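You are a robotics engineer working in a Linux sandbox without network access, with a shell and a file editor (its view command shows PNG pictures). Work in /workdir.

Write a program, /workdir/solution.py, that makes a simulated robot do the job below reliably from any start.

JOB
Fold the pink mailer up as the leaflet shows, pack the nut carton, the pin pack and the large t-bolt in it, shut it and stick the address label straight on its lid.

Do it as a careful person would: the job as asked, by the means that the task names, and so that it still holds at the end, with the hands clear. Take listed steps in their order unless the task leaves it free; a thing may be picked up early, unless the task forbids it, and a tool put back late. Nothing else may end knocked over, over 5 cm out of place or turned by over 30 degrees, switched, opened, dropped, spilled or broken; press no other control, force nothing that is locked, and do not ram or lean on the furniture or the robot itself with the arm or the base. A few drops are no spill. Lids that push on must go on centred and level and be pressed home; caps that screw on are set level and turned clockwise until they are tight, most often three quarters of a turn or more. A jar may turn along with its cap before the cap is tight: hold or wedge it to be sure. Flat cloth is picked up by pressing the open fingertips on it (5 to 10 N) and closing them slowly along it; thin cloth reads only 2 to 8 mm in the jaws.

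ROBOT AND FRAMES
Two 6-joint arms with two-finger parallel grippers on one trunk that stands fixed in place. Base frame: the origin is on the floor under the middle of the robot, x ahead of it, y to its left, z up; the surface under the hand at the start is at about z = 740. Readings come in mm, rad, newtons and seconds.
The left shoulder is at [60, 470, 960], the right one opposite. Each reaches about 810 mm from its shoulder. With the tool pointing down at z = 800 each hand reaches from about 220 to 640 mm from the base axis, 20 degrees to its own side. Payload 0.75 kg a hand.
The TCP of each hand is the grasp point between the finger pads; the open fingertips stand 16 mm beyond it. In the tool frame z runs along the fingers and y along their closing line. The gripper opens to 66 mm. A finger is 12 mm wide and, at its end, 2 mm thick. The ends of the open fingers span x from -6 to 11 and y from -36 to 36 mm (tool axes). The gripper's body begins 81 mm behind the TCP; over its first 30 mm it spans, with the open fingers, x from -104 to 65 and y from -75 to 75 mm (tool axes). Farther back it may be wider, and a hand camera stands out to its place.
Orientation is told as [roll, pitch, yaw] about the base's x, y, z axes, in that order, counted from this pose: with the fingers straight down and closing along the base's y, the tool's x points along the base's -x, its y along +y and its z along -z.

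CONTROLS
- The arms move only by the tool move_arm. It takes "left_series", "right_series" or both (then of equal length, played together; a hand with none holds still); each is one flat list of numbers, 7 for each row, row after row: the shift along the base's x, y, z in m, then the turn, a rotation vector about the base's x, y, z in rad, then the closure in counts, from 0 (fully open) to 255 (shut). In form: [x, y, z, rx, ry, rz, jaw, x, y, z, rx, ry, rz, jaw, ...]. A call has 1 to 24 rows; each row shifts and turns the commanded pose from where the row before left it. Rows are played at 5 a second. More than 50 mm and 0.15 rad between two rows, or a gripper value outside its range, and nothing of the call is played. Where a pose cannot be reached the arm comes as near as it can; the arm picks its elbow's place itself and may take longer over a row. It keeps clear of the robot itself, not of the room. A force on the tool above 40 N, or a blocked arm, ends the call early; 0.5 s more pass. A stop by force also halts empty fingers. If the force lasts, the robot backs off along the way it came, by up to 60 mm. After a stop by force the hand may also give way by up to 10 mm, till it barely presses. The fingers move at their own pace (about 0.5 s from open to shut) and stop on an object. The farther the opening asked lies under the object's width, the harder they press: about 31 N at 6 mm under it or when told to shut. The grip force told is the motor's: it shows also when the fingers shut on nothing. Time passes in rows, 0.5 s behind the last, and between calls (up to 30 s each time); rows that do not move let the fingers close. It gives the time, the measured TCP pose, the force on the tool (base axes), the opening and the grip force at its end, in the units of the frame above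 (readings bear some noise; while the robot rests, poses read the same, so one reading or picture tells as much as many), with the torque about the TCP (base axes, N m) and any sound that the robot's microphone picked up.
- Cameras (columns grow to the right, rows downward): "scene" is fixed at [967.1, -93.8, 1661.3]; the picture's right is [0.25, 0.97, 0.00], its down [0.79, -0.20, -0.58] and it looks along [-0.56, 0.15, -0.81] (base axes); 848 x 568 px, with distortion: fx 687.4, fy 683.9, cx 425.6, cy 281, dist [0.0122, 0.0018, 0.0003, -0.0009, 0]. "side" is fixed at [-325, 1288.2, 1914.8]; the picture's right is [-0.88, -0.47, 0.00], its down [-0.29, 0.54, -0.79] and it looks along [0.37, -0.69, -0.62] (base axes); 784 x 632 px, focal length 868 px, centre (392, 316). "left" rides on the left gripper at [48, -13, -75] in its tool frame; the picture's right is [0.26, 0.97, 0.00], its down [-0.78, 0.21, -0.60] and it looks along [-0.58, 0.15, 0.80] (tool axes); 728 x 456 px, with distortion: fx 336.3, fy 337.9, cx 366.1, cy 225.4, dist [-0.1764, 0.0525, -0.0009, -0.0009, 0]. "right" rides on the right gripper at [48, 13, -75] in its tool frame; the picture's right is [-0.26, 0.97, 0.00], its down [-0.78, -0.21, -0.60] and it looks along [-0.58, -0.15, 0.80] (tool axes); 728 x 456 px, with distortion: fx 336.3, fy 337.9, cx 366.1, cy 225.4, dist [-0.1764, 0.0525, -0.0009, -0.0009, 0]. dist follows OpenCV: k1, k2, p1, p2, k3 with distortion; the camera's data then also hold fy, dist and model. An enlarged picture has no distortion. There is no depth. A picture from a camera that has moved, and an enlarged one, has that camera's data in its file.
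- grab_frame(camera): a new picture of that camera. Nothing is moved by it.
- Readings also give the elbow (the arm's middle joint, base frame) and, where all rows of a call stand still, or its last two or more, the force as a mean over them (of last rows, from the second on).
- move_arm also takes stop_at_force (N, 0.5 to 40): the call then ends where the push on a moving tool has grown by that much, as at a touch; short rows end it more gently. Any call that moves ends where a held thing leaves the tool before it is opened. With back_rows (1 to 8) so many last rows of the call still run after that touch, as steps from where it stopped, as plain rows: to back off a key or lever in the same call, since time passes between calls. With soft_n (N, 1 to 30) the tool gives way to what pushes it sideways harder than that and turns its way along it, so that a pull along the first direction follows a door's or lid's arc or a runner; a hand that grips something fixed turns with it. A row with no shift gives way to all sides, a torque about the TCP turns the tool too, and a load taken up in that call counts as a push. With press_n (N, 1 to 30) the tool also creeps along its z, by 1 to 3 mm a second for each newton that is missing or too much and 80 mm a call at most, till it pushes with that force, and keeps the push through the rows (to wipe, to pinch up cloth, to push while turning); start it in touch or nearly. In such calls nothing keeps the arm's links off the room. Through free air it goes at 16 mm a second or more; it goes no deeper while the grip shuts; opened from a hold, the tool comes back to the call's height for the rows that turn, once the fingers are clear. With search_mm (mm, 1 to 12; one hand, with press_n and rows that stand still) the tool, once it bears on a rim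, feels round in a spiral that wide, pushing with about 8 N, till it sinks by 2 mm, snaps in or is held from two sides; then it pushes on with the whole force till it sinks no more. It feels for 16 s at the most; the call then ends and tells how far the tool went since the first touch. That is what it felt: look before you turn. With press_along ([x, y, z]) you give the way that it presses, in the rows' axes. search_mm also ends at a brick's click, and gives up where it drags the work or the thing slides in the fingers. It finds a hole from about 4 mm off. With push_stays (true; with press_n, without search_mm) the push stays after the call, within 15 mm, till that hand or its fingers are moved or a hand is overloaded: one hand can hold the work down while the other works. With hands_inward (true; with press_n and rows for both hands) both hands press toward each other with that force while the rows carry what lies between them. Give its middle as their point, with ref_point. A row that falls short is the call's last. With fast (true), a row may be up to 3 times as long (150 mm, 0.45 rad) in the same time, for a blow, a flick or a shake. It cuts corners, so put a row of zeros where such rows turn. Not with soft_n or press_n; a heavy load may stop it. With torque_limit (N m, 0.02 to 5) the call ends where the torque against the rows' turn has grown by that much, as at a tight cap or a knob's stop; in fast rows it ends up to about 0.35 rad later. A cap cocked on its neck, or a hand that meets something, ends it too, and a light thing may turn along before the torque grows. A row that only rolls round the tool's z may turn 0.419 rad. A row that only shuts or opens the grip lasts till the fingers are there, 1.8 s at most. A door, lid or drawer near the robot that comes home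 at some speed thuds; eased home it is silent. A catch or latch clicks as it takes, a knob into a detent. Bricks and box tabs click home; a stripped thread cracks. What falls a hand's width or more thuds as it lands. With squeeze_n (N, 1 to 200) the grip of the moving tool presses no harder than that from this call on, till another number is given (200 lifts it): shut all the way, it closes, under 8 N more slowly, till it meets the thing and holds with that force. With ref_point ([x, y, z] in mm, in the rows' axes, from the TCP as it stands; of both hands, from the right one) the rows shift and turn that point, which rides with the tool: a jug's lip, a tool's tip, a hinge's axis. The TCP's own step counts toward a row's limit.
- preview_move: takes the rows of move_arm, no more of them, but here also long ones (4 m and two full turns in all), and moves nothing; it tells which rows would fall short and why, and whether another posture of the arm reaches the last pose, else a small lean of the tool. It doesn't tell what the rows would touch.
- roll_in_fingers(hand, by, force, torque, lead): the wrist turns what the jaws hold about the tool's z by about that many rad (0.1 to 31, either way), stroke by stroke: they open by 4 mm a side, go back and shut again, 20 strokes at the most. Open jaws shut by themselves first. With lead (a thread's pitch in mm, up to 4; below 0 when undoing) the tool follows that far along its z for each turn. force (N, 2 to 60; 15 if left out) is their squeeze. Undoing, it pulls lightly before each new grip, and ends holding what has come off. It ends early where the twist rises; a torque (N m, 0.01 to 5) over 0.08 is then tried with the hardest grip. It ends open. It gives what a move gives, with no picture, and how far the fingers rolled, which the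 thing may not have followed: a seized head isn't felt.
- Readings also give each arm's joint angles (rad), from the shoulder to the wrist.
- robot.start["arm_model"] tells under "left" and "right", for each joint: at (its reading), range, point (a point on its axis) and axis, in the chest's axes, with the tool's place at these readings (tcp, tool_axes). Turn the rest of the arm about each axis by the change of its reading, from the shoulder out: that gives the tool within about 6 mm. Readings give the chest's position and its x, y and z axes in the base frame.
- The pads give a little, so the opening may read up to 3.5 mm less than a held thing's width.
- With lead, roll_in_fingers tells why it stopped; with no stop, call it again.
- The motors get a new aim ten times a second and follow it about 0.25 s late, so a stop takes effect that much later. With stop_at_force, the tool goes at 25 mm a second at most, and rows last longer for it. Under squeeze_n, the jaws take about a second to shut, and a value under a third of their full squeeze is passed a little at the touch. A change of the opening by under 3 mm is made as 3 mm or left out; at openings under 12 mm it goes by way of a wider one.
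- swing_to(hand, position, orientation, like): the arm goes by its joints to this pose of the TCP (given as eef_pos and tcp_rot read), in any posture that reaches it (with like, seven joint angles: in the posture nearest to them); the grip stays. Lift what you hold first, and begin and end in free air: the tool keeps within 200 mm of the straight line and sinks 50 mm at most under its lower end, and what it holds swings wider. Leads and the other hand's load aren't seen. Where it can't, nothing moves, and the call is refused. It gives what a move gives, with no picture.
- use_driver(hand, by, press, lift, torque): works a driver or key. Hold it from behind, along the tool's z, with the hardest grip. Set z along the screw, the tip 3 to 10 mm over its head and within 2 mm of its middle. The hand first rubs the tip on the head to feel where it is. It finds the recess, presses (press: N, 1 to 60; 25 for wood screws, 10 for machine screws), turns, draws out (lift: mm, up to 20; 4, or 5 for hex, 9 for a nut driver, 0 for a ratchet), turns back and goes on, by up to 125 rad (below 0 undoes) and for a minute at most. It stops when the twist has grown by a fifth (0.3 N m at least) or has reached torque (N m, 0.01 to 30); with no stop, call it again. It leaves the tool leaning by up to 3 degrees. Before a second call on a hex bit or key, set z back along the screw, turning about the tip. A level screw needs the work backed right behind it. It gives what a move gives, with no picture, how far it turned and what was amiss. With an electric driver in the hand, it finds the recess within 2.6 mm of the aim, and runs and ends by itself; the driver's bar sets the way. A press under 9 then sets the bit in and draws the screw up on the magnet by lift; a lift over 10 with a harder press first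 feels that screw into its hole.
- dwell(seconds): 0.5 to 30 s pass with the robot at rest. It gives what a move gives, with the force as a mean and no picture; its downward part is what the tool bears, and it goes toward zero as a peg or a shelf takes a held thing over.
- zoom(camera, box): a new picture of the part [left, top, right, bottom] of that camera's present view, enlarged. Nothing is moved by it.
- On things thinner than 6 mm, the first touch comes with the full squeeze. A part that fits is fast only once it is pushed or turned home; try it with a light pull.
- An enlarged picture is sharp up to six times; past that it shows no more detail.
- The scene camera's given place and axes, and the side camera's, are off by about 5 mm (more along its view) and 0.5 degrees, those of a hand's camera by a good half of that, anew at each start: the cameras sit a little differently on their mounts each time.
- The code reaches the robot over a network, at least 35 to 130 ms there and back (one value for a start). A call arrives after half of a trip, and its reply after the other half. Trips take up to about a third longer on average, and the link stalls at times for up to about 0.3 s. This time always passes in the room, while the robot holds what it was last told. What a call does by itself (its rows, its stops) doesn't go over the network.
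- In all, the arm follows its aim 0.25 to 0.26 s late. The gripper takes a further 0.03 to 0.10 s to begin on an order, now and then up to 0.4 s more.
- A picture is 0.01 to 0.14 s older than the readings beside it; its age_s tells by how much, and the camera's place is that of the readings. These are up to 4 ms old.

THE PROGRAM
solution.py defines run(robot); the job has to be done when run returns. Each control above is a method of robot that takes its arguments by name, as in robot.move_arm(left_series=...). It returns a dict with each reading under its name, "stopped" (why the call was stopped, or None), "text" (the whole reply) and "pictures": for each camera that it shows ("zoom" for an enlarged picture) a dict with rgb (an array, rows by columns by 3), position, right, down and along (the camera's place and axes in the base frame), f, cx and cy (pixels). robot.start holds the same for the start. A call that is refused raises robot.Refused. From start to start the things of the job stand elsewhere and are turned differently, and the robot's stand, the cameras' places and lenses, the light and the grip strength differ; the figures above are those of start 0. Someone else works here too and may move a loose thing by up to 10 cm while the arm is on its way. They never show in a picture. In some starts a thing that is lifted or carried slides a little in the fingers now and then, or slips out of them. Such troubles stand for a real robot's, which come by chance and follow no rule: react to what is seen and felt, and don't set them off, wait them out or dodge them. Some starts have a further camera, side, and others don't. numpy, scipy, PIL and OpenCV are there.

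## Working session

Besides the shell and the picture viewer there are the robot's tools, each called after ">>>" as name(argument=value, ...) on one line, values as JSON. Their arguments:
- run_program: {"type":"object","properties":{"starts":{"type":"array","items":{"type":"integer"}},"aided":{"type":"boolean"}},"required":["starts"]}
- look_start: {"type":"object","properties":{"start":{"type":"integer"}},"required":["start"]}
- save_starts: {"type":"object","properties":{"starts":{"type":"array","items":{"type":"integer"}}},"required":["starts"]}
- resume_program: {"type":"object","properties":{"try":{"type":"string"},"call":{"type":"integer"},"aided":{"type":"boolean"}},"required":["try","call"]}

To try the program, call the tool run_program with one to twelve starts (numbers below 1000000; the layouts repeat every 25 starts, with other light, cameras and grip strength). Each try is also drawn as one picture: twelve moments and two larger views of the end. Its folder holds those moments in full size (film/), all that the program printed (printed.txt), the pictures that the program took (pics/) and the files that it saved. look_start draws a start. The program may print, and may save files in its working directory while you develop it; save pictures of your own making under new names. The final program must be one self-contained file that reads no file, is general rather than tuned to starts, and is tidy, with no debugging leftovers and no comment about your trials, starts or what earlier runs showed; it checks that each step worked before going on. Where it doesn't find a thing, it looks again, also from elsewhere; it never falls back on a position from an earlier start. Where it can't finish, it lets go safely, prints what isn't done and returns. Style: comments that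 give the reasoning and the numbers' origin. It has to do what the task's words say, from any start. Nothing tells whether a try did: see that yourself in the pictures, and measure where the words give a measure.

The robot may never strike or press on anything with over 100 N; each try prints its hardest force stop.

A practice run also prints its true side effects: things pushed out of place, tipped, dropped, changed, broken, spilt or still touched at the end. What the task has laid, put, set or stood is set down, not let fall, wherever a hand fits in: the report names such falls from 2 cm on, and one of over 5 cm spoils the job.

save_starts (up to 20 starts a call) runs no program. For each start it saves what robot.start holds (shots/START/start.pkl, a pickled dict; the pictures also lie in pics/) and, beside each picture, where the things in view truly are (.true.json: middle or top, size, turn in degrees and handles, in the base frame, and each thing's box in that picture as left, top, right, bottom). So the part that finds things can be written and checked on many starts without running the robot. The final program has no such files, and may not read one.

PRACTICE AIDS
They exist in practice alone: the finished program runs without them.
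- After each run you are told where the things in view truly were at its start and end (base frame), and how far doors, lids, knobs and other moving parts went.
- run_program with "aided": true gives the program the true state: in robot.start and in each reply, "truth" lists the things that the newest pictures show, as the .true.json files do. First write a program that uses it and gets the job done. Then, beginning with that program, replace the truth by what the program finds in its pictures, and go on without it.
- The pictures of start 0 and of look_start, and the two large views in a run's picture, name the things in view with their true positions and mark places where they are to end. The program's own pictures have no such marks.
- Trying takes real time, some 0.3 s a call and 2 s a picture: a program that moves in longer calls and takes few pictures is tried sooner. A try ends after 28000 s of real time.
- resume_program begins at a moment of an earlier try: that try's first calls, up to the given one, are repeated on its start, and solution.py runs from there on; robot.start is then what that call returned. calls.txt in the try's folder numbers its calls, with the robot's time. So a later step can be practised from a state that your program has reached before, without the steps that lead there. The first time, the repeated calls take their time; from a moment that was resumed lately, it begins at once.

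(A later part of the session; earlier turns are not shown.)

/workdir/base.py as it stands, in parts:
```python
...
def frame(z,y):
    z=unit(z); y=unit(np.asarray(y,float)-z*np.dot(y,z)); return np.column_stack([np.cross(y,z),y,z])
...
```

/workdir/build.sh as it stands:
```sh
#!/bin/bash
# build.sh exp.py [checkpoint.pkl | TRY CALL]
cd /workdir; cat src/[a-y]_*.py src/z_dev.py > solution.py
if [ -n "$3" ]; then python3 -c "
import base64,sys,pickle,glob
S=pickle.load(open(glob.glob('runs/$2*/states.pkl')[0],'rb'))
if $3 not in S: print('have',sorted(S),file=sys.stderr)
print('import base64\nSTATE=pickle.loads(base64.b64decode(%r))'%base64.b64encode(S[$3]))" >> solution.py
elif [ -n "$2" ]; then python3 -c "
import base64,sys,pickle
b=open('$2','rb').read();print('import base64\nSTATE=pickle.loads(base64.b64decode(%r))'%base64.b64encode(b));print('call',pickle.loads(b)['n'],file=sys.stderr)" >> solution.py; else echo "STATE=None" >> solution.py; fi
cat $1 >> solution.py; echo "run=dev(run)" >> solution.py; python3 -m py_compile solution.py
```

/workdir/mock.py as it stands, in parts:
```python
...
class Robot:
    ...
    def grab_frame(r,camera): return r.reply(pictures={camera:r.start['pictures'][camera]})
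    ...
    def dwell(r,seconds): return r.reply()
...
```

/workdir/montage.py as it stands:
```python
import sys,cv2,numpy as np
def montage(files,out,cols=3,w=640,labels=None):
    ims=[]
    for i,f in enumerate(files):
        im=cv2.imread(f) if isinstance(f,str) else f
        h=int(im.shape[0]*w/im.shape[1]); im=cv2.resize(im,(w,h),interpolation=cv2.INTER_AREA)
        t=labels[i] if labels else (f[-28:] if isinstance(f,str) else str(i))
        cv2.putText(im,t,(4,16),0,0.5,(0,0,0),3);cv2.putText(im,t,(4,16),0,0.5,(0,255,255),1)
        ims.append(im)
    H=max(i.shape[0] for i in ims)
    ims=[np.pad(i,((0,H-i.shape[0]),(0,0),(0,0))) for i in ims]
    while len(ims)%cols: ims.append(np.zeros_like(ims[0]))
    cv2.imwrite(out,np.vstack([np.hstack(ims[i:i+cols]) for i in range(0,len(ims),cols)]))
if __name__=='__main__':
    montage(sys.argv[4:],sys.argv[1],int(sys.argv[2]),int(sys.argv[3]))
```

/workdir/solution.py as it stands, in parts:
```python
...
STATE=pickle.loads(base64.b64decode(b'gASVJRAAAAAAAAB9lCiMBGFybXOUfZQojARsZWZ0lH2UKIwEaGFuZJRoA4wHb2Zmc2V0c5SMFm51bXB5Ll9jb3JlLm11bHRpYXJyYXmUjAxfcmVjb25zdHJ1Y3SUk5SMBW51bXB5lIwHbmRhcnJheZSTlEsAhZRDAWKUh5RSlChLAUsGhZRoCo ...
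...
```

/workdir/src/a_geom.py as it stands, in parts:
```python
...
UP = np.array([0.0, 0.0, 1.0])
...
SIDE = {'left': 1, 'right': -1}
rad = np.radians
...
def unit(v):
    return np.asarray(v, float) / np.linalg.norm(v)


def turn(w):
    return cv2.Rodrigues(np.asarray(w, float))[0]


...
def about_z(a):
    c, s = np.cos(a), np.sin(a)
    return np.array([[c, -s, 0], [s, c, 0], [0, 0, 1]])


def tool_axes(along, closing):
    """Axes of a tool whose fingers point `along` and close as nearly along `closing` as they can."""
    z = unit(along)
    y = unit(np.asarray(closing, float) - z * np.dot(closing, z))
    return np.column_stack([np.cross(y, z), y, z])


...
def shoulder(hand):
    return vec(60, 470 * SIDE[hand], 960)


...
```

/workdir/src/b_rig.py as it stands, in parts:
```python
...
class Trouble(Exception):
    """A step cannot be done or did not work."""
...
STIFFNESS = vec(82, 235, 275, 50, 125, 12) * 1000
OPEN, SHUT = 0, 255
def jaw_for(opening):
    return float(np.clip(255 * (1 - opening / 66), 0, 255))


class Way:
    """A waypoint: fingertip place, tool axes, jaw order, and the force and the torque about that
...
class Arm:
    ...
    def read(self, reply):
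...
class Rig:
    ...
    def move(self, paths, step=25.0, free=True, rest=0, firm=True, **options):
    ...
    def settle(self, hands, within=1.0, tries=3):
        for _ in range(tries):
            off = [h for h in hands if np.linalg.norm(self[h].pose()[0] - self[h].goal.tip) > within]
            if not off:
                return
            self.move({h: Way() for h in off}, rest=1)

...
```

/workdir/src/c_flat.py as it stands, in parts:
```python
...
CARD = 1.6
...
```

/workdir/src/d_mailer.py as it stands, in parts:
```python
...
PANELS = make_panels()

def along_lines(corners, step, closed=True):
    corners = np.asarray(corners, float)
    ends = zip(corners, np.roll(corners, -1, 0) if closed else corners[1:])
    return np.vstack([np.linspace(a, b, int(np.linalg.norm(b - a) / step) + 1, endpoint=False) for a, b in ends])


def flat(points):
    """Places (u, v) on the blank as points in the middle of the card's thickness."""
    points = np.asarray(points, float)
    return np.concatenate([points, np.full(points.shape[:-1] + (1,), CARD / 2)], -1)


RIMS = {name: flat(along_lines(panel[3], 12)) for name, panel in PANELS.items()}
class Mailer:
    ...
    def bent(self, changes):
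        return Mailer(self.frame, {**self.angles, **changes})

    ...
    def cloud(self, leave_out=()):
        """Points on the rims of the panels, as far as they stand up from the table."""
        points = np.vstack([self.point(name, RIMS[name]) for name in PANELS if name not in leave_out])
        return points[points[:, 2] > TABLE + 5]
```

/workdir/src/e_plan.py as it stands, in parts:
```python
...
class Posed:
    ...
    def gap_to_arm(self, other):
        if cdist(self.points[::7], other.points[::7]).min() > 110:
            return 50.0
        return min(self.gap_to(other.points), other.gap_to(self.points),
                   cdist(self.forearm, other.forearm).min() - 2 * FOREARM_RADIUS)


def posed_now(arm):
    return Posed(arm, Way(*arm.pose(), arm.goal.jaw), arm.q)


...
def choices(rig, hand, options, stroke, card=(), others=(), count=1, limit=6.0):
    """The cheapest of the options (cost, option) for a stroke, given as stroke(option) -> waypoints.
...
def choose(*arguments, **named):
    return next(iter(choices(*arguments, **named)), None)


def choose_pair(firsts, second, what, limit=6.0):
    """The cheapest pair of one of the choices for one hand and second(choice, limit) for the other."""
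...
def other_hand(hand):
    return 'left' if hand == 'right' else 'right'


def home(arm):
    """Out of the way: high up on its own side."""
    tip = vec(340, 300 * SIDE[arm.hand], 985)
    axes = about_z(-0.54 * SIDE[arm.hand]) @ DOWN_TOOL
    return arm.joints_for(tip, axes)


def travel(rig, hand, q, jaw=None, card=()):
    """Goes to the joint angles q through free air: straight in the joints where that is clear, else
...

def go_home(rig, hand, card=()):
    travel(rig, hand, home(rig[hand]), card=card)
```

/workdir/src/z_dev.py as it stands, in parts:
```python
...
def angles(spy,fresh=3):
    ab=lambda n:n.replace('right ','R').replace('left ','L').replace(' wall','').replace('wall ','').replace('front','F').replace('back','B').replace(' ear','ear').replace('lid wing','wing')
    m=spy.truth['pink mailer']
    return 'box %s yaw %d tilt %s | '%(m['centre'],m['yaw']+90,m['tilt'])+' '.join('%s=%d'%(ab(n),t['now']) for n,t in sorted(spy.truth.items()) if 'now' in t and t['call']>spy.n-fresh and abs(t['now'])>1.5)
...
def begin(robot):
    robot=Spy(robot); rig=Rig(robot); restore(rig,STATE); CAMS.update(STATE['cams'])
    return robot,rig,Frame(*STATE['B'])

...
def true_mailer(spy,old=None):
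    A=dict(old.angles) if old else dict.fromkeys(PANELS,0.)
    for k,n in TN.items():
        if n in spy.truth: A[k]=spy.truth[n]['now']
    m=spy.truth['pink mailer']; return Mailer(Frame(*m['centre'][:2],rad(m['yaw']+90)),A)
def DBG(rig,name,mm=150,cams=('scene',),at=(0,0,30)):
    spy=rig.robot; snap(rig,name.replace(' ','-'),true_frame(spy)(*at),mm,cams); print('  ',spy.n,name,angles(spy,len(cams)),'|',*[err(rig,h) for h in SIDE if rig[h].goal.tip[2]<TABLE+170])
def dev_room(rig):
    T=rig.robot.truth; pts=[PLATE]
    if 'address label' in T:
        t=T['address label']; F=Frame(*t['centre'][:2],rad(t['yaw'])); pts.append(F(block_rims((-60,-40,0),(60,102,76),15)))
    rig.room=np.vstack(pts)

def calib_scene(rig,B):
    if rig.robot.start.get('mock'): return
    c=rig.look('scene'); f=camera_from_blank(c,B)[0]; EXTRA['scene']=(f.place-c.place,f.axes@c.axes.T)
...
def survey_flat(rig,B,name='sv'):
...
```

```bash
cd /workdir
cat > src/f_fold.py <<'E'


# ---------------------------------------------------------------------------------------------
# Folding.
# ---------------------------------------------------------------------------------------------
def leaning_axes(lean, closing):
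    """Tool axes with the hand's body leaning over by the level vector `lean` (its length in rad)."""
    return tool_axes(-turn(np.cross(UP, lean)) @ UP, closing)


def axes_across(closing, sideways, flip):
    """Tool axes for fingers that close exactly along `closing` and point as far down as that lets
    them, then swung by `sideways` about that line. flip (+1 or -1) is one of the two ways round."""
    closing = unit(closing)
    level = unit(np.cross(UP, closing))
    return tool_axes(np.cross(level, closing) * np.cos(sideways) - level * np.sin(sideways), flip * closing)


def finger_way(point, axes, finger, opening, order=None, push=(0, 0, 0)):
    """The waypoint that sets the lower corner of one fingertip (+1 or -1 along the tool's y) at a point."""
    corner = axes[:, 1] * finger * opening / 2 - axes[:, 0] * 5.5 * np.clip(axes[2, 0] / 0.05, -1, 1)
    return Way(point - corner, axes, jaw_for(opening if order is None else order), push, np.cross(corner, push))


def pair_way(first, second, sideways, flip, order=None, push=(0, 0, 0)):
    """The waypoint that sets the two fingertips at two points."""
    opening = np.linalg.norm(first - second)
    return Way((first + second) / 2, axes_across(first - second, sideways, flip),
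               jaw_for(opening if order is None else order), push)


def backed_off(way, by):
    return Way(way.tip + by * UP, way.axes, way.jaw)


def swings(most, step=0.2):
    """Options (cost, (sideways, flip)) for axes_across; upright is cheapest."""
    return [(s * s, (s, flip)) for s in np.arange(-most, most + 0.01, step) for flip in (1, -1)]


def plan_hold(rig, hand, mailer, spots, card, others, limit=6.0):
    """A way of pressing the shut fingertips on one of the spots (u, v) of the flat card."""
    def stroke(option):
        spot, lean, bearing, yaw = option
        point = mailer.frame(*spot, CARD)
        toward = about_z(bearing) @ unit((shoulder(hand) - point) * (1, 1, 0))
        way = finger_way(point, leaning_axes(lean * toward, about_z(yaw) @ toward), 0, 0)
        return [backed_off(way, 40), way]

    options = [(0.15 * i + 0.6 * lean ** 2 + 0.2 * bearing ** 2, (spot, lean, bearing, yaw))
               for i, spot in enumerate(spots) for lean in (0.15, 0.35, 0.55, 0.75) for bearing in (-0.9, -0.45, 0, 0.45, 0.9)
               for yaw in np.arange(8) * np.pi / 4]
    return choose(rig, hand, options, stroke, card, others, limit=limit)


def hold(rig, hand, plan, card, force=20):
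    above, down = plan.poses
    travel(rig, hand, above.q, SHUT, card)
    rig.move({hand: backed_off(down.way, 6)}, step=15)
    rig.settle([hand], 2.5, 1)
    rig.move({hand: [down.way, Way(push=-force * UP)]}, step=4, free=False, rest=1)


def let_go(rig, hand, by=40):
    goal = rig[hand].goal
    rig.move({hand: [Way(), backed_off(goal, 8)]}, step=4, free=False)
    rig.move({hand: backed_off(goal, by)})


def with_holder(rig, hand, mailer, what, options, stroke, spots, swept):
    """Plans a stroke, sets the other hand on the card, brings this one to the stroke's start and
    gives the option that was chosen."""
    card, holder = mailer.cloud(), other_hand(hand)
    work, grip = choose_pair(choices(rig, hand, options, stroke, mailer.cloud(leave_out=swept[0]), count=8),
                             lambda c, limit: plan_hold(rig, holder, mailer, spots, swept[1], c.poses, limit), what)
    if min(p.gap_to_arm(posed_now(rig[hand])) for p in grip.poses) < 30:
        go_home(rig, hand, card)
    hold(rig, holder, grip, card)
    travel(rig, hand, work.poses[0].q, work.poses[0].way.jaw, card)
    return work.option


class Crease:
    """Places in the plane across a crease that lies on the table, at a distance `along` it."""

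    def __init__(self, mailer, name, along=0.0):
        _, point, out, _ = PANELS[name]
        self.out = mailer.frame.way(*out, 0)
        self.line = np.cross(UP, self.out)
        self.origin = mailer.frame(flat(point)) + along * self.line

    def ray(self, angle):
        return self.out * np.cos(rad(angle)) + UP * np.sin(rad(angle))

    def at(self, angle, radius):
        return self.origin + radius * self.ray(angle)


def pinch_lift(rig, mailer, name, length, places, behind, end, squeeze):
    """Raises a panel that lies flat. One finger presses the card down just behind the crease, the
    other closes on the cut edge, and the hand rolls over the first with the edge stuck to the second."""
    press = 1.8 * squeeze * -UP

    def ways(option):
        along, (sideways, flip) = option
        crease = Crease(mailer, name, along)
        pivot = crease.at(0, -behind) + CARD / 2 * UP

        def way(tilt, opening, order=None, push=(0, 0, 0)):
            return finger_way(pivot, axes_across(crease.ray(tilt), sideways, flip), -flip, opening, order, push)

        # The outer finger stands a card's thickness lower, and bears 4 N.
        tilt, order = -np.degrees(CARD / 66), length + behind - 15
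        rest, standing, closed = way(tilt, 66), way(tilt, 66, 66, press), way(tilt, length + behind, order, press)
        for w in standing, closed:
            w.push, w.twist = w.push - 4 * UP, w.twist + np.cross(33 * crease.out, -4 * UP)
        lift = []
        for angle in np.r_[0, 2, np.arange(5, end + 1, 5)]:
            edge = crease.at(angle, length) - pivot
            tilt, span = np.degrees(np.arctan2(edge[2], edge @ crease.out)) - 0.7, np.linalg.norm(edge)
            lift.append(way(tilt, span, order, press))
        release = [way(tilt, span + 4, None, press)] * 3 + [way(tilt, span + 4), backed_off(way(tilt, span + 4), 12)]
        return [backed_off(rest, 45), backed_off(rest, 5)], [rest, standing], [closed] * 5, lift, release

    def stroke(option):
        land, down, _, lift, release = ways(option)
        return [land[0], down[0], lift[len(lift) // 2], release[-1]]

    options = [(0.1 * i + cost, (along, swing)) for i, along in enumerate(places) for cost, swing in swings(0.6)]
    card = mailer.cloud()
    plans = {hand: choose(rig, hand, options, stroke, mailer.cloud(leave_out=[name])) for hand in SIDE}
    hand = min(SIDE, key=lambda h: plans[h].cost if plans[h] else np.inf)
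    if not plans[hand]:
        raise Trouble(f'the hands cannot get at the {name}')
    print('plan lift', name, hand, plans[hand].option, round(plans[hand].cost, 2))
    go_home(rig, other_hand(hand), card)
    land, down, close, lift, release = ways(plans[hand].option)
    travel(rig, hand, plans[hand].poses[0].q, OPEN, card)
    rig.move({hand: land[1]}, step=12, squeeze_n=squeeze)
    rig.settle([hand])
    rig.move({hand: down + down[-1:] + close + lift}, step=5, free=False)
    DBG(rig, 'lift ' + name)
    rig.move({hand: release}, step=6, free=False)
    rig.move({hand: backed_off(release[-1], 60)})


def sweep(rig, hand, mailer, name, places, spots, path, swept):
    """Pushes a raised panel over with the inner face of the trailing finger. path(crease) gives
    (place of that fingertip, opening, lean of the hand, push)."""
    def ways(option):
        along, (sideways, flip) = option
        crease = Crease(mailer, name, along)
        return [finger_way(point, axes_across(crease.ray(-lean), sideways, flip), flip, opening, push=push)
                for point, opening, lean, push in path(crease)]

    def stroke(option):
        way = ways(option)
        return [backed_off(way[0], 45), *way[::3], backed_off(way[-1], 30)]

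    options = [(0.1 * i + 2 * cost, (along, swing)) for i, along in enumerate(places) for cost, swing in swings(0.6)]
    way = ways(with_holder(rig, hand, mailer, name, options, stroke, spots, swept))
    rig.move({hand: way[0]}, step=12)
    rig.settle([hand], 1.5, 2)
    STEP(rig, hand, way[1:], name, step=12, free=False)
    rig.move({hand: backed_off(way[-1], 45)})
    let_go(rig, other_hand(hand))


def fold_over(rig, hand, mailer, name, length, places, spots, end=178, inset=12):
    """Folds a raised panel right over, since a crease keeps only about half of its bend."""
    start = mailer.angles[name]
    depth = min(inset, length * np.sin(rad(start)) - 3)

    def path(crease):
        yield crease.at(start, length) - depth * UP + 7 * crease.out, 66, 10, np.zeros(3)
        for a in np.linspace(start, 90, 9):
            yield (crease.at(a, length) - np.interp(a, (start, 70), (depth, inset)) * UP, np.interp(a, (50, 90), (66, 30)),
                   np.interp(a, (50, 90), (10, 3)), -np.interp(a, (30, 70), (4, 1)) * crease.out)
        for a in np.linspace(100, end, 8):
            yield (crease.at(a, length - inset) + np.interp(a, (120, 180), (0, CARD * 1.5)) * UP, 24, 3,
                   np.interp(a, (160, 178), (1, 5)) * crease.ray(a + 90))
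        for a in np.linspace(end, 75, 6):
            yield crease.at(a, length - inset) + CARD * 1.5 * UP, np.interp(a, (75, 110), (36, 24)), 3, np.zeros(3)

    swept = np.vstack([mailer.bent({name: a}).cloud() for a in np.linspace(start, end, 5)])
    sweep(rig, hand, mailer, name, places, spots, path, (family(name), swept))


def fold_front_ear(rig, hand, mailer):
    """One finger stays outside the standing front wall while the other swings round the corner and
    pinches the ear against the wall's inside."""
    s, name = SIDE[hand], hand + ' front ear'

    def place(inward, beyond):
        return mailer.point('front', (-53.5 - 31, s * (83.7 + beyond), CARD / 2 + inward))

    pairs = [((-22, 30), (-22, -32)), ((0, 30), (-20, -28)), ((18, 22), (-16, -26)), ((28, 6), (-12, -26)),
             ((27, -11), (-7, -26)), ((17, -23), (-3, -26)), ((8, -26), (-1, -26))]

    def ways(option):
        lean, flip = option
        level = [pair_way(place(*a), place(*b), 0, flip) for a, b in pairs]
        return [Way(w.tip, turn(np.cross(UP, lean * mailer.frame.way(0, s, 0))) @ w.axes, w.jaw) for w in level]

    def stroke(option):
        way = ways(option)
        return [backed_off(way[0], 45), *way[::2], backed_off(way[-1], 45)]

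    swept = np.vstack([mailer.bent({name: a}).cloud() for a in (0, 90)])
    way = ways(with_holder(rig, hand, mailer, name, [(lean, (lean, flip)) for lean in (0, 0.15) for flip in (1, -1)], stroke,
                           [(20, -55 * s), (20, -115 * s)], (family('front'), swept)))
    rig.move({hand: way[0]}, step=15, squeeze_n=20)
    STEP(rig, hand, way[1:] + [Way(jaw=SHUT)] * 5, name, step=14, free=False)
    rig.move({hand: way[-1:1:-1]}, step=16, free=False)
    rig.move({hand: backed_off(way[2], 45)})
    let_go(rig, other_hand(hand))
E
python3 - <<'E'
s=open('/workdir/src/d_mailer.py').read()
s=s.replace('''def along_lines''','''def family(name):
    """A panel and all that hang on it."""
    return [name] + [kin for child, panel in PANELS.items() if panel[0] == name for kin in family(child)]


def along_lines''',1)
s=s.replace("points = np.vstack([self.point(name, RIMS[name]) for name in PANELS if name not in leave_out])","points = np.vstack([self.point(name, RIMS[name]) for name in PANELS if name not in leave_out])")
open('/workdir/src/d_mailer.py','w').write(s)
s=open('/workdir/src/z_dev.py').read()
s+='''
NSTEP=[2]
def STEP(rig,hand,ways,name,n=None,**k):
    """dev: play the ways in parts, with a picture and the true angles after each"""
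    for part in np.array_split(np.arange(len(ways)),n or NSTEP[0]):
        rig.move({hand:[ways[i] for i in part]},**k); DBG(rig,name)
def refresh(rig,M,name='sv',home=True):
    if home:
        for h in SIDE: go_home(rig,h,M.cloud())
    B=survey_flat(rig,M.frame,name)
    if rig.robot.start.get('mock'): return M
    rig.robot.grab_frame(camera='scene') if 0 else None
    M=Mailer(B,true_mailer(rig.robot,M).angles); EXTRA['angles']=M.angles; return M
def resume(robot):
    robot,rig,B=begin(robot); robot.grab_frame(camera='scene'); dev_room(rig)
    if 'scene' not in STATE: calib_scene(rig,B)
    else: EXTRA['scene']=STATE['scene']
    M=Mailer(B,STATE.get('angles')); EXTRA['angles']=M.angles
    return robot,rig,M
'''
open('/workdir/src/z_dev.py','w').write(s)
s=open('/workdir/src/e_plan.py').read()
s=s.replace('''def go_home(rig, hand, card=()):
    travel(rig, hand, home(rig[hand]), card=card)''','''def go_home(rig, hand, card=()):
    q = home(rig[hand])
    if np.abs(q - rig[hand].q).max() > 0.1:
        travel(rig, hand, q, card=card)''')
open('/workdir/src/e_plan.py','w').write(s)
E
cat > e16.py <<'E'
def run(robot):
    robot,rig,M=resume(robot); mock=robot.start.get('mock')
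    def after(guess):
        nonlocal M
        M=refresh(rig,M.bent(guess)); print('== call',robot.n,'t',robot.t,guess)
    pinch_lift(rig,M,'front',58.3,(-40,40),3.5,45,12);after({'front':17})
    fold_over(rig,'left',M,'front',58.3,(-35,-55),[(22,-20),(22,-50)]);after({'front':92})
    for h,s in SIDE.items():
        fold_front_ear(rig,h,M);after({h+' front ear':92})
    for h,s in SIDE.items():
        n=h+' back ear'
        pinch_lift(rig,M,n,49,(0,),12,45,9);after({n:18})
        fold_over(rig,h,M,n,49,(0,),[(80,-20*s),(30,-20*s),(30,-50*s)],inset=10);after({n:92})
E
./build.sh e16.py cp0_cal.pkl && python3 mock.py | grep -v '^ '
```

```text
plan lift front left (-40, (np.float64(1.1102230246251565e-16), -1)) 0.02
== call 38 t 25.900000000000002 {'front': 17}
plan front ([-35.0, -0.2, 1.0], 0.16) ([22.0, -50.0, 0.55, 0.9, 3.93], 0.53)
== call 54 t 63.30000000000001 {'front': 92}
plan left front ear ([0, 1], 0.01) ([20.0, -115.0, 0.35, 0.45, 3.14], 0.31)
== call 68 t 92.7 {'left front ear': 92}
plan right front ear ([0, -1], 0.01) ([20.0, 115.0, 0.35, -0.45, 0.0], 0.28)
== call 82 t 122.49999999999997 {'right front ear': 92}
plan lift left back ear left (0, (np.float64(0.4), 1)) 0.2
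== call 92 t 145.89999999999998 {'left back ear': 18}
plan left back ear ([0.0, 0.0, 1.0], 0.01) ([30.0, -50.0, 0.75, 0.45, 3.14], 1.86)
== call 107 t 178.59999999999994 {'left back ear': 92}
plan lift right back ear right (0, (np.float64(-0.39999999999999997), -1)) 0.2
== call 117 t 201.99999999999994 {'right back ear': 18}
plan right back ear ([0.0, 0.2, 1.0], 0.32) ([30.0, 50.0, 0.35, 0.0, 5.5], 2.25)
== call 132 t 237.29999999999993 {'right back ear': 92}
last call 132
cpu 31.2call 26
```

```bash
cd /workdir; ls runs | tail -2; ./build.sh e16.py cp0_cal.pkl; tail -3 solution.py | cut -c1-150
```

```text
020_start0
021_start0
        pinch_lift(rig,M,n,49,(0,),12,45,9);after({n:18})
        fold_over(rig,h,M,n,49,(0,),[(80,-20*s),(30,-20*s),(30,-50*s)],inset=10);after({n:92})
run=dev(run)call 26
```

>>> resume_program(try="008_start0", call=26, aided=true)

```text
start 0: the program crashed; ended at 107 s after 37 calls; force stops 1, the hardest at 55 N; side effects: parcel left front ear is still touched; parcel right side is still touched; picture: runs/022_start0/film.png
truly, at the start (base frame, mm): pink mailer middle [361.0, 2.0, 741.0], turned -93.0 degrees; nut carton middle [427.0, 401.0, 760.0], turned 60.0 degrees; pink mailer inside top [365.0, 2.0, 742.0], turned -93.0 degrees; pin pack middle [395.0, 338.0, 761.0], turned 60.0 degrees; large t-bolt middle [462.0, 461.0, 760.0], turned 60.0 degrees; address label middle [299.0, -318.0, 815.0], turned -76.0 degrees; pink mailer front wall middle [279.0, 7.0, 741.0], turned to 0.0 degrees (shut 90.0, open 0.0); pink mailer right outer wall middle [355.0, -112.0, 741.0], turned to -0.0 degrees (shut 90.0, open 0.0); pink mailer back wall middle [444.0, -2.0, 741.0], turned to -0.0 degrees (shut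 90.0, open 0.0); pink mailer right front ear middle [275.0, -100.0, 741.0], turned to -0.0 degrees (shut 90.0, open 0.0); pink mailer right wall top middle [353.0, -144.0, 741.0], turned to 0.0 degrees (shut 90.0, open 0.0); pink mailer right back ear middle [436.0, -108.0, 741.0], turned to 0.0 degrees (shut 90.0, open 0.0); pink mailer right inner wall middle [352.0, -174.0, 741.0], turned to 0.0 degrees (shut 90.0, open 0.0); pink mailer left outer wall middle [367.0, 117.0, 741.0], turned to -0.0 degrees (shut 90.0, open 0.0); pink mailer left front ear middle [286.0, 113.0, 741.0], turned to -0.0 degrees (shut 90.0, open 0.0); pink mailer left back ear middle [447.0, 105.0, 741.0], turned to 0.0 degrees (shut 90.0, open 0.0)
truly, at the end (base frame, mm): pink mailer middle [363.0, 3.0, 741.0], turned -93.0 degrees; nut carton middle [427.0, 401.0, 760.0], turned 60.0 degrees; pink mailer inside top [367.0, 3.0, 742.0], turned -93.0 degrees; pin pack middle [395.0, 338.0, 761.0], turned 60.0 degrees; large t-bolt middle [462.0, 461.0, 760.0], turned 60.0 degrees; address label middle [299.0, -318.0, 815.0], turned -76.0 degrees; pink mailer right outer wall middle [356.0, -112.0, 741.0], turned to -0.3 degrees (shut 90.0, open 0.0); pink mailer left front ear middle [303.0, 113.0, 766.0], turned to -16.4 degrees (shut 90.0, open 0.0); pink mailer right wall top middle [355.0, -143.0, 741.0], turned to 0.5 degrees (shut 90.0, open 0.0); pink mailer right back ear middle [438.0, -109.0, 741.0], turned to 0.0 degrees (shut 90.0, open 0.0); pink mailer right inner wall middle [353.0, -174.0, 741.0], turned to 0.0 degrees (shut 90.0, open 0.0); pink mailer front wall middle [303.0, 6.0, 769.0], turned to 75.7 degrees (shut 90.0, open 0.0); pink mailer right front ear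 middle [290.0, -99.0, 766.0], turned to -18.4 degrees (shut 90.0, open 0.0); pink mailer left outer wall middle [370.0, 118.0, 741.0], turned to 0.1 degrees (shut 90.0, open 0.0); pink mailer left wall top middle [372.0, 149.0, 741.0], turned to -0.0 degrees (shut 90.0, open 0.0); pink mailer back wall middle [446.0, -2.0, 741.0], turned to -0.0 degrees (shut 90.0, open 0.0)
truly, parts that move: pink mailer front wall turns from 90 (shut) to 0 (open) degrees: 0 at the start, 0 to 117.9 on the way, 75.7 at the end; pink mailer right outer wall turns from 90 (shut) to 0 (open) degrees: -0 at the start, -0.3 to 0.2 on the way, -0.3 at the end; pink mailer back wall turns from 90 (shut) to 0 (open) degrees: -0 at the start, -0.7 to -0 on the way, -0 at the end; pink mailer right front ear turns from 90 (shut) to 0 (open) degrees: -0 at the start, -18.4 to -0 on the way, -18.4 at the end; pink mailer right wall top turns from 90 (shut) to 0 (open) degrees: 0 at the start, 0 to 0.5 on the way, 0.5 at the end; pink mailer right back ear turns from 90 (shut) to 0 (open) degrees: 0 at the start, 0 to 0 on the way, 0 at the end; pink mailer right inner wall turns from 90 (shut) to 0 (open) degrees: 0 at the start, 0 to 0 on the way, 0 at the end; pink mailer left outer wall turns from 90 (shut) to 0 (open) degrees: -0 at the start, -0 to 0.1 on the way, 0.1 at the end
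plan lift front left (-40, (np.float64(1.1102230246251565e-16), -1)) 0.02
   35 lift front box [359.0, 3.0, 741.0] yaw -3 tilt 0 | F=5 | l dP [-2.2 -0.6 -3.1] dR 0.5 F [-4.9  5.9 22.6] op 44.1
   survey [359.8   2.6] -3.12 hits 319 | box [362.0, 2.0, 741.0] yaw -3 tilt 0 | 
== call 39 t 54.1 {'front': 17}
plan front ([-35.0, -0.2, 1.0], 0.16) ([22.0, -50.0, 0.55, 0.9, 3.93], 0.53)
   49 front box [362.0, 3.0, 741.0] yaw -3 tilt 0 | F=117 | l dP [-5.3 -3.7 -1.7] dR 1.0 F [-7.1  5.8  2.4] op 25.0 r dP [-0.7 -0.6 -1.4] dR 0.5 F [-4.1 -5.1 25.1] op 0.0
   51 front box [362.0, 3.0, 741.0] yaw -3 tilt 0 | F=77 LFear=-18 RFear=-18 | l dP [-0.5 -0.4 -1.2] dR 0.5 F [ 5.3 -7.2 -2.4] op 35.9 r dP [-0.4 -0.3 -1.2] dR 0.5 F [-2.7 -5.4 25.4] op 0.0
   survey [361.1   3.4] -3.50 hits 316 | box [363.0, 3.0, 741.0] yaw -3 tilt 0 | LFear=-18 RFear=-18
== call 57 t 95.9 {'front': 92}
plan left front ear ([0, 1], 0.01) ([20.0, -115.0, 0.35, 0.45, 3.93], 0.27)
   ! call 63 stopped in row 2 (left hand): the force on the tool passed its limit at 55 N (the readings are from after the stop); the commanded pose is now the mea
last call 63
Traceback (most recent call last):
  File "solution.py", line 1015, in run
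    try: f(robot)
         ~^^^^^^^
  File "solution.py", line 1086, in run
    fold_front_ear(rig,h,M);after({h+' front ear':92})
    ~~~~~~~~~~~~~~^^^^^^^^^
  File "solution.py", line 947, in fold_front_ear
    STEP(rig, hand, way[1:] + [Way(jaw=SHUT)] * 5, name, step=14, free=False)
    ~~~~^^^^^^^^^^^^^^^^^^^^^^^^^^^^^^^^^^^^^^^^^^^^^^^^^^^^^^^^^^^^^^^^^^^^^
  File "solution.py", line 1062, in STEP
    rig.move({hand:[ways[i] for i in part]},**k); DBG(rig,name)
    ~~~~~~~~^^^^^^^^^^^^^^^^^^^^^^^^^^^^^^^^^^^^
  File "solution.py", line 1011, in _logged
    return _move(rig,*a,**k)
  File "solution.py", line 304, in move
    raise Trouble(f"a move was stopped: {reply['stopped']}")
<run_path>.Trouble: a move was stopped: stopped in row 2 (left hand): the force on the tool passed its limit at 55 N (the readings are from after the stop); the commanded pose is now the measured one
```

```bash
cd /workdir; ls runs/022_start0 runs/022_start0/film; cat runs/022_start0/calls.txt | sed -n '20,40p' | cut -c1-150; python3 montage.py v/a.png 3 500 runs/022_start0/s_0{35,49,51,57}*.jpg $(ls runs/022_start0/film/*.png | tail -2)
```

```text
runs/022_start0:
calls.txt
film
film.png
pics
printed.txt
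s_035_lift-front_scene.jpg
s_039_sv.jpg
s_049_front_scene.jpg
s_051_front_scene.jpg
s_057_sv.jpg
solution.py
states.pkl

runs/022_start0/film:
00_29s.png
01_31s.png
02_31s.png
03_44s.png
04_49s.png
05_64s.png
06_72s.png
07_80s.png
08_86s.png
09_99s.png
10_105s.png
11_107s.png
20 24.1 s move_arm
21 24.2 s grab_frame
22 26.6 s move_arm
23 26.7 s grab_frame
24 28.9 s move_arm
25 29.0 s grab_frame
26 31.0 s move_arm
27 31.1 s grab_frame
28 31.2 s grab_frame
29 32.6 s move_arm
30 36.6 s move_arm
31 38.0 s move_arm
32 39.0 s move_arm
33 44.4 s move_arm
34 46.3 s move_arm
35 46.4 s zoom
36 48.2 s move_arm
37 49.5 s move_arm
38 54.1 s move_arm
39 54.2 s zoom
40 64.2 s move_arm
```

View /workdir/v/a.png

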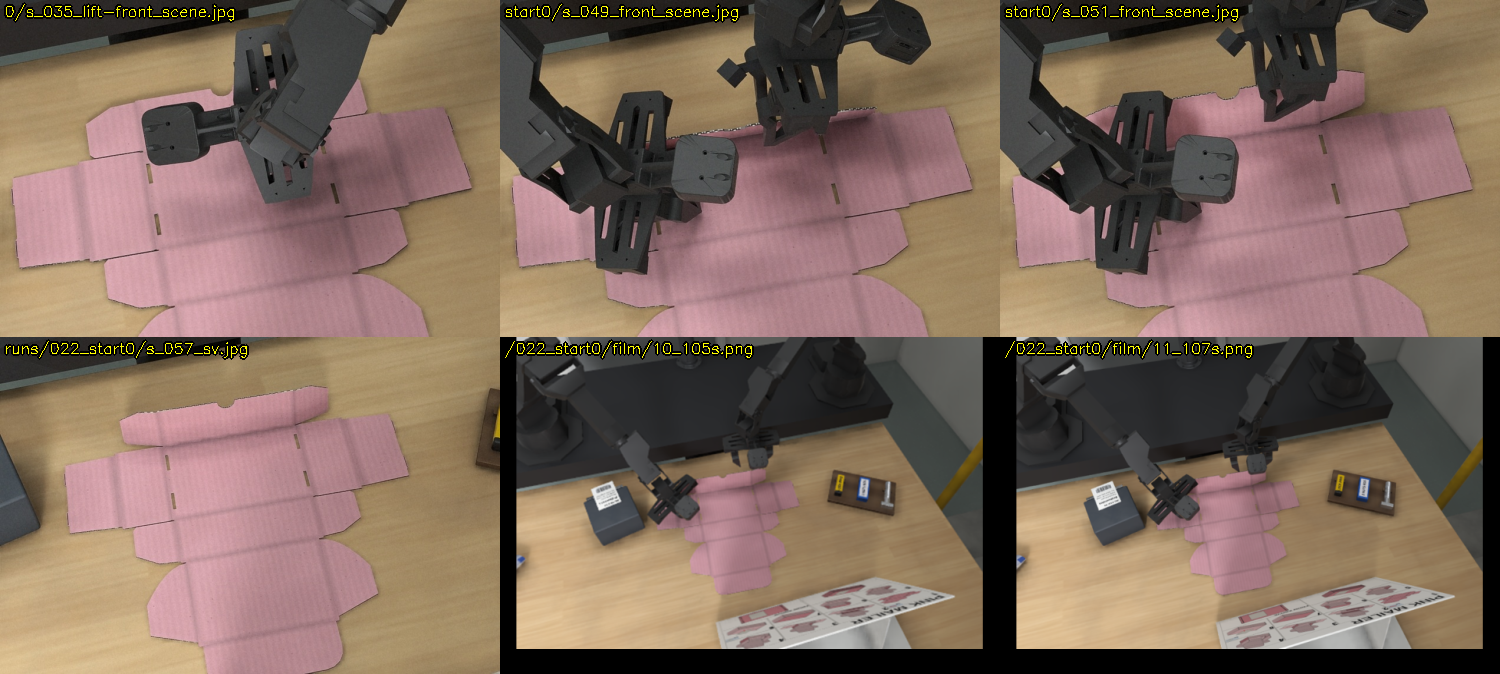

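```bash
cd /workdir; cat > e17.py <<'E'
def run(robot):
    robot,rig,M=resume(robot); h='left'; cr=Crease(M,'front',-35)
    def way(a,f): return finger_way(cr.at(a,46.3)+np.interp(a,(120,180),(0,2.4))*UP,axes_across(cr.ray(-3),-.2,1),1,24,push=f*cr.ray(a+90))
    for a,f in((128,1),(138,1),(146,2),(154,2),(162,3),(170,3),(178,5),(178,10),(178,15)):
        rig.move({h:way(a,f)},step=8,free=False,rest=2); DBG(rig,'a%d'%a,80,at=(-40,60,10))
    rig.move({h:[way(a,0) for a in(170,150,130,110,90,70)]},step=12,free=False); DBG(rig,'rel')
E
./build.sh e17.py 022 49
```

```text
(no output)
```

>>> resume_program(try="022_start0", call=49, aided=true)

```text
start 0: the program ran to its end; ended at 94 s after 21 calls; force stops 0; side effects: parcel is still touched; parcel front is still touched; picture: runs/023_start0/film.png
truly, at the start (base frame, mm): pink mailer middle [361.0, 2.0, 741.0], turned -93.0 degrees; nut carton middle [427.0, 401.0, 760.0], turned 60.0 degrees; pink mailer inside top [365.0, 2.0, 742.0], turned -93.0 degrees; pin pack middle [395.0, 338.0, 761.0], turned 60.0 degrees; large t-bolt middle [462.0, 461.0, 760.0], turned 60.0 degrees; address label middle [299.0, -318.0, 815.0], turned -76.0 degrees; pink mailer front wall middle [279.0, 7.0, 741.0], turned to 0.0 degrees (shut 90.0, open 0.0); pink mailer right outer wall middle [355.0, -112.0, 741.0], turned to -0.0 degrees (shut 90.0, open 0.0); pink mailer back wall middle [444.0, -2.0, 741.0], turned to -0.0 degrees (shut 90.0, open 0.0); pink mailer right front ear middle [275.0, -100.0, 741.0], turned to -0.0 degrees (shut 90.0, open 0.0); pink mailer right wall top middle [353.0, -144.0, 741.0], turned to 0.0 degrees (shut 90.0, open 0.0); pink mailer right back ear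 middle [436.0, -108.0, 741.0], turned to 0.0 degrees (shut 90.0, open 0.0); pink mailer right inner wall middle [352.0, -174.0, 741.0], turned to 0.0 degrees (shut 90.0, open 0.0); pink mailer left outer wall middle [367.0, 117.0, 741.0], turned to -0.0 degrees (shut 90.0, open 0.0); pink mailer left front ear middle [286.0, 113.0, 741.0], turned to -0.0 degrees (shut 90.0, open 0.0); pink mailer left back ear middle [447.0, 105.0, 741.0], turned to 0.0 degrees (shut 90.0, open 0.0)
truly, at the end (base frame, mm): pink mailer middle [363.0, 3.0, 741.0], turned -93.0 degrees; nut carton middle [427.0, 401.0, 760.0], turned 60.0 degrees; pink mailer inside top [367.0, 2.0, 742.0], turned -93.0 degrees; pin pack middle [395.0, 338.0, 761.0], turned 60.0 degrees; large t-bolt middle [462.0, 461.0, 760.0], turned 60.0 degrees; address label middle [299.0, -318.0, 815.0], turned -76.0 degrees; pink mailer front wall middle [312.0, 5.0, 769.0], turned to 96.3 degrees (shut 90.0, open 0.0); pink mailer left front ear middle [302.0, 107.0, 770.0], turned to -43.8 degrees (shut 90.0, open 0.0); pink mailer right outer wall middle [356.0, -112.0, 741.0], turned to 0.0 degrees (shut 90.0, open 0.0); pink mailer back wall middle [445.0, -2.0, 741.0], turned to 0.0 degrees (shut 90.0, open 0.0); pink mailer right back ear middle [437.0, -109.0, 741.0], turned to 0.0 degrees (shut 90.0, open 0.0); pink mailer right wall top middle [354.0, -143.0, 741.0], turned to 0.0 degrees (shut 90.0, open 0.0); pink mailer right front ear middle [290.0, -94.0, 770.0], turned to -43.8 degrees (shut 90.0, open 0.0); pink mailer left outer wall middle [369.0, 117.0, 741.0], turned to 0.0 degrees (shut 90.0, open 0.0); pink mailer right inner wall middle [352.0, -174.0, 741.0], turned to 0.0 degrees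 (shut 90.0, open 0.0); pink mailer left wall top middle [371.0, 149.0, 741.0], turned to -0.0 degrees (shut 90.0, open 0.0)
truly, parts that move: pink mailer front wall turns from 90 (shut) to 0 (open) degrees: 0 at the start, 0 to 165.9 on the way, 96.3 at the end; pink mailer right outer wall turns from 90 (shut) to 0 (open) degrees: -0 at the start, -0 to 0.2 on the way, 0 at the end; pink mailer back wall turns from 90 (shut) to 0 (open) degrees: -0 at the start, -0.7 to -0 on the way, 0 at the end; pink mailer right front ear turns from 90 (shut) to 0 (open) degrees: -0 at the start, -82 to -0 on the way, -43.8 at the end; pink mailer right wall top turns from 90 (shut) to 0 (open) degrees: 0 at the start, 0 to 0 on the way, 0 at the end; pink mailer right back ear turns from 90 (shut) to 0 (open) degrees: 0 at the start, 0 to 0 on the way, 0 at the end; pink mailer right inner wall turns from 90 (shut) to 0 (open) degrees: 0 at the start, 0 to 0 on the way, 0 at the end; pink mailer left outer wall turns from 90 (shut) to 0 (open) degrees: -0 at the start, -0 to 0.1 on the way, 0 at the end
   52 a128 box [362.0, 3.0, 741.0] yaw -3 tilt 0 | F=124 | l dP [-4.8 -4.2 -1.2] dR 0.8 F [-6.4  5.   3.1] op 24.9 r dP [-0.7 -0.6 -1.4] dR 0.5 F [-3.  -4.6 24.3] op 0.0
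   54 a138 box [362.0, 3.0, 741.0] yaw -3 tilt 0 | F=137 | l dP [-3.7 -3.5 -2.3] dR 0.7 F [-6.6  5.5  3. ] op 25.0 r dP [-0.4 -0.3 -1.2] dR 0.5 F [-3.1 -4.9 24.4] op 0.0
   56 a146 box [362.0, 3.0, 741.0] yaw -3 tilt 0 | F=143 LFear=-9 RFear=-9 | l dP [-4.3 -4.1 -0.5] dR 0.7 F [-8.5  7.7  6.1] op 25.3 r dP [-0.4 -0.3 -1.2] dR 0.5 F [-2.6 -4.1 24.3] op 0.0
   58 a154 box [362.0, 3.0, 741.0] yaw -3 tilt 0 | F=149 LFear=-24 RFear=-24 | l dP [-4.6 -4.2  1.5] dR 0.6 F [-9.3 10.3  9.6] op 25.4 r dP [-0.4 -0.3 -1.2] dR 0.5 F [-2.7 -4.4 24. ] op 0.0
   60 a162 box [362.0, 3.0, 741.0] yaw -3 tilt 0 | F=156 LFear=-50 RFear=-50 | l dP [-4.6 -4.3  2.1] dR 0.7 F [-10.6  10.8  12.6] op 25.3 r dP [-0.4 -0.6 -1.3] dR 0.6 F [-2.6 -4.1 23.6] op 0.0
   62 a170 box [362.0, 3.0, 741.0] yaw -3 tilt 0 | F=163 LFear=-73 RFear=-73 | l dP [-4.9 -4.5  3.5] dR 0.7 F [-3.3  1.6 12.6] op 25.0 r dP [-0.4 -0.6 -1.3] dR 0.6 F [-2.7 -3.8 24. ] op 0.0
   64 a178 box [362.0, 3.0, 741.0] yaw -3 tilt 0 | F=164 LFear=-77 RFear=-77 | l dP [-4.6 -3.8  8.3] dR 0.7 F [-5.2  5.1 20.6] op 25.3 r dP [-0.4 -0.6 -1.3] dR 0.6 F [-2.5 -3.5 23.3] op 0.0
   66 a178 box [363.0, 3.0, 741.0] yaw -3 tilt 0 | F=165 LFear=-80 RFear=-80 | l dP [-4.4 -3.9  7.8] dR 0.7 F [-5.9  6.1 24.5] op 25.4 r dP [-0.4 -0.6 -1.3] dR 0.6 F [-2.2 -3.9 23.3] op 0.0
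   68 a178 box [363.0, 3.0, 741.0] yaw -3 tilt 0 | F=165 LFear=-82 RFear=-82 | l dP [-4.2 -3.6  7.3] dR 0.7 F [-4.   3.8 29.3] op 25.5 r dP [-0.4 -0.6 -1.3] dR 0.6 F [-2.1 -3.7 23.9] op 0.0
   70 rel box [363.0, 3.0, 741.0] yaw -3 tilt 0 | F=96 LFear=-43 RFear=-43 | l dP [ 0.4 -0.6 -0.3] dR 0.3 F [ 4.2 -5.8 -3.5] op 24.8 r dP [-0.4 -0.3 -1.2] dR 0.5 F [-3.2 -4.9 24.9] op 0.0
last call 70
```

```bash
cd /workdir; cat > e17.py <<'E'
def run(robot):
    robot,rig,M=resume(robot); h='left'; cr=Crease(M,'front',-35)
    def way(a,f,op=30): return finger_way(cr.at(a,46.3),axes_across(cr.ray(-3),-.2,1),1,op,push=f*cr.ray(a+90))
    def rel(a,n):
        rig.move({h:[way(x,0,50) for x in np.linspace(a,50,4)]},step=20,free=False); DBG(rig,n,80)
    rel(117,'rel0')
    for a,t in((120,0),(120,0),(120,5),(120,15),(120,30),(137,0),(137,20)):
        rig.move({h:[way(x,2,40) for x in np.linspace(60,a,4)]},step=20,free=False)
        if t: robot.dwell(seconds=t)
        DBG(rig,'hold %d %ds'%(a,t),80); rel(a,'rel')
    robot.dwell(seconds=30); DBG(rig,'30s',80)
E
./build.sh e17.py 022 49; sed -i "s/ for h in SIDE if rig\[h\].goal.tip\[2\]<TABLE+170\])/ for h in SIDE if rig[h].goal.tip[2]<TABLE+170 and VERB[0]])/" src/z_dev.py; echo "VERB=[1]" >> src/z_dev.py; sed -i 's/^def run(robot):/VERB[0]=0\ndef run(robot):/' e17.py; ./build.sh e17.py 022 49
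```

```text
(no output)
```

>>> resume_program(try="022_start0", call=49, aided=true)

```text
start 0: the program ran to its end; ended at 210 s after 37 calls; force stops 0; side effects: parcel is still touched; picture: runs/024_start0/film.png
truly, at the start (base frame, mm): pink mailer middle [361.0, 2.0, 741.0], turned -93.0 degrees; nut carton middle [427.0, 401.0, 760.0], turned 60.0 degrees; pink mailer inside top [365.0, 2.0, 742.0], turned -93.0 degrees; pin pack middle [395.0, 338.0, 761.0], turned 60.0 degrees; large t-bolt middle [462.0, 461.0, 760.0], turned 60.0 degrees; address label middle [299.0, -318.0, 815.0], turned -76.0 degrees; pink mailer front wall middle [279.0, 7.0, 741.0], turned to 0.0 degrees (shut 90.0, open 0.0); pink mailer right outer wall middle [355.0, -112.0, 741.0], turned to -0.0 degrees (shut 90.0, open 0.0); pink mailer back wall middle [444.0, -2.0, 741.0], turned to -0.0 degrees (shut 90.0, open 0.0); pink mailer right front ear middle [275.0, -100.0, 741.0], turned to -0.0 degrees (shut 90.0, open 0.0); pink mailer right wall top middle [353.0, -144.0, 741.0], turned to 0.0 degrees (shut 90.0, open 0.0); pink mailer right back ear middle [436.0, -108.0, 741.0], turned to 0.0 degrees (shut 90.0, open 0.0); pink mailer right inner wall middle [352.0, -174.0, 741.0], turned to 0.0 degrees (shut 90.0, open 0.0); pink mailer left outer wall middle [367.0, 117.0, 741.0], turned to -0.0 degrees (shut 90.0, open 0.0); pink mailer left front ear middle [286.0, 113.0, 741.0], turned to -0.0 degrees (shut 90.0, open 0.0); pink mailer left back ear middle [447.0, 105.0, 741.0], turned to 0.0 degrees (shut 90.0, open 0.0)
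truly, at the end (base frame, mm): pink mailer middle [363.0, 3.0, 741.0], turned -93.0 degrees; nut carton middle [427.0, 401.0, 760.0], turned 60.0 degrees; pink mailer inside top [367.0, 3.0, 742.0], turned -93.0 degrees; pin pack middle [395.0, 338.0, 761.0], turned 60.0 degrees; large t-bolt middle [462.0, 461.0, 760.0], turned 60.0 degrees; address label middle [299.0, -318.0, 815.0], turned -76.0 degrees; pink mailer front wall middle [306.0, 7.0, 769.0], turned to 83.4 degrees (shut 90.0, open 0.0); pink mailer right outer wall middle [356.0, -112.0, 741.0], turned to 0.0 degrees (shut 90.0, open 0.0); pink mailer left front ear middle [313.0, 113.0, 768.0], turned to -0.8 degrees (shut 90.0, open 0.0); pink mailer back wall middle [446.0, -2.0, 741.0], turned to 0.0 degrees (shut 90.0, open 0.0); pink mailer right back ear middle [438.0, -108.0, 741.0], turned to 0.0 degrees (shut 90.0, open 0.0); pink mailer right wall top middle [355.0, -143.0, 741.0], turned to -0.0 degrees (shut 90.0, open 0.0); pink mailer right front ear middle [300.0, -100.0, 768.0], turned to -0.8 degrees (shut 90.0, open 0.0); pink mailer left outer wall middle [370.0, 118.0, 741.0], turned to 0.0 degrees (shut 90.0, open 0.0); pink mailer right inner wall middle [353.0, -174.0, 741.0], turned to -0.0 degrees (shut 90.0, open 0.0); pink mailer left wall top middle [372.0, 149.0, 741.0], turned to -0.0 degrees (shut 90.0, open 0.0)
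truly, parts that move: pink mailer front wall turns from 90 (shut) to 0 (open) degrees: 0 at the start, 0 to 140.2 on the way, 83.4 at the end; pink mailer right outer wall turns from 90 (shut) to 0 (open) degrees: -0 at the start, -0 to 0.1 on the way, 0 at the end; pink mailer back wall turns from 90 (shut) to 0 (open) degrees: -0 at the start, -0 to -0 on the way, 0 at the end; pink mailer right front ear turns from 90 (shut) to 0 (open) degrees: -0 at the start, -4.8 to -0 on the way, -0.8 at the end; pink mailer right wall top turns from 90 (shut) to 0 (open) degrees: 0 at the start, 0 to 0 on the way, -0 at the end; pink mailer right back ear turns from 90 (shut) to 0 (open) degrees: 0 at the start, 0 to 0 on the way, 0 at the end; pink mailer right inner wall turns from 90 (shut) to 0 (open) degrees: 0 at the start, 0 to 0 on the way, -0 at the end; pink mailer left outer wall turns from 90 (shut) to 0 (open) degrees: -0 at the start, -0 to 0.1 on the way, 0 at the end
   52 rel0 box [362.0, 3.0, 741.0] yaw -3 tilt 0 | F=57 |
   54 hold 120 0s box [362.0, 3.0, 741.0] yaw -3 tilt 0 | F=120 |
   56 rel box [362.0, 3.0, 741.0] yaw -3 tilt 0 | F=61 |
   58 hold 120 0s box [362.0, 3.0, 741.0] yaw -3 tilt 0 | F=120 |
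   60 rel box [362.0, 3.0, 741.0] yaw -3 tilt 0 | F=64 |
   63 hold 120 5s box [363.0, 3.0, 741.0] yaw -3 tilt 0 | F=122 |
   65 rel box [363.0, 3.0, 741.0] yaw -3 tilt 0 | F=71 |
   68 hold 120 15s box [363.0, 3.0, 741.0] yaw -3 tilt 0 | F=123 |
   70 rel box [363.0, 3.0, 741.0] yaw -3 tilt 0 | F=72 |
   73 hold 120 30s box [363.0, 3.0, 741.0] yaw -3 tilt 0 | F=124 |
   75 rel box [363.0, 3.0, 741.0] yaw -3 tilt 0 | F=73 |
   77 hold 137 0s box [363.0, 3.0, 741.0] yaw -3 tilt 0 | F=137 |
   79 rel box [363.0, 3.0, 741.0] yaw -3 tilt 0 | F=76 |
   82 hold 137 20s box [363.0, 3.0, 741.0] yaw -3 tilt 0 | F=140 LFear=-4 RFear=-4 |
   84 rel box [363.0, 3.0, 741.0] yaw -3 tilt 0 | F=83 |
   86 30s box [363.0, 3.0, 741.0] yaw -3 tilt 0 | F=83 |
last call 86
```

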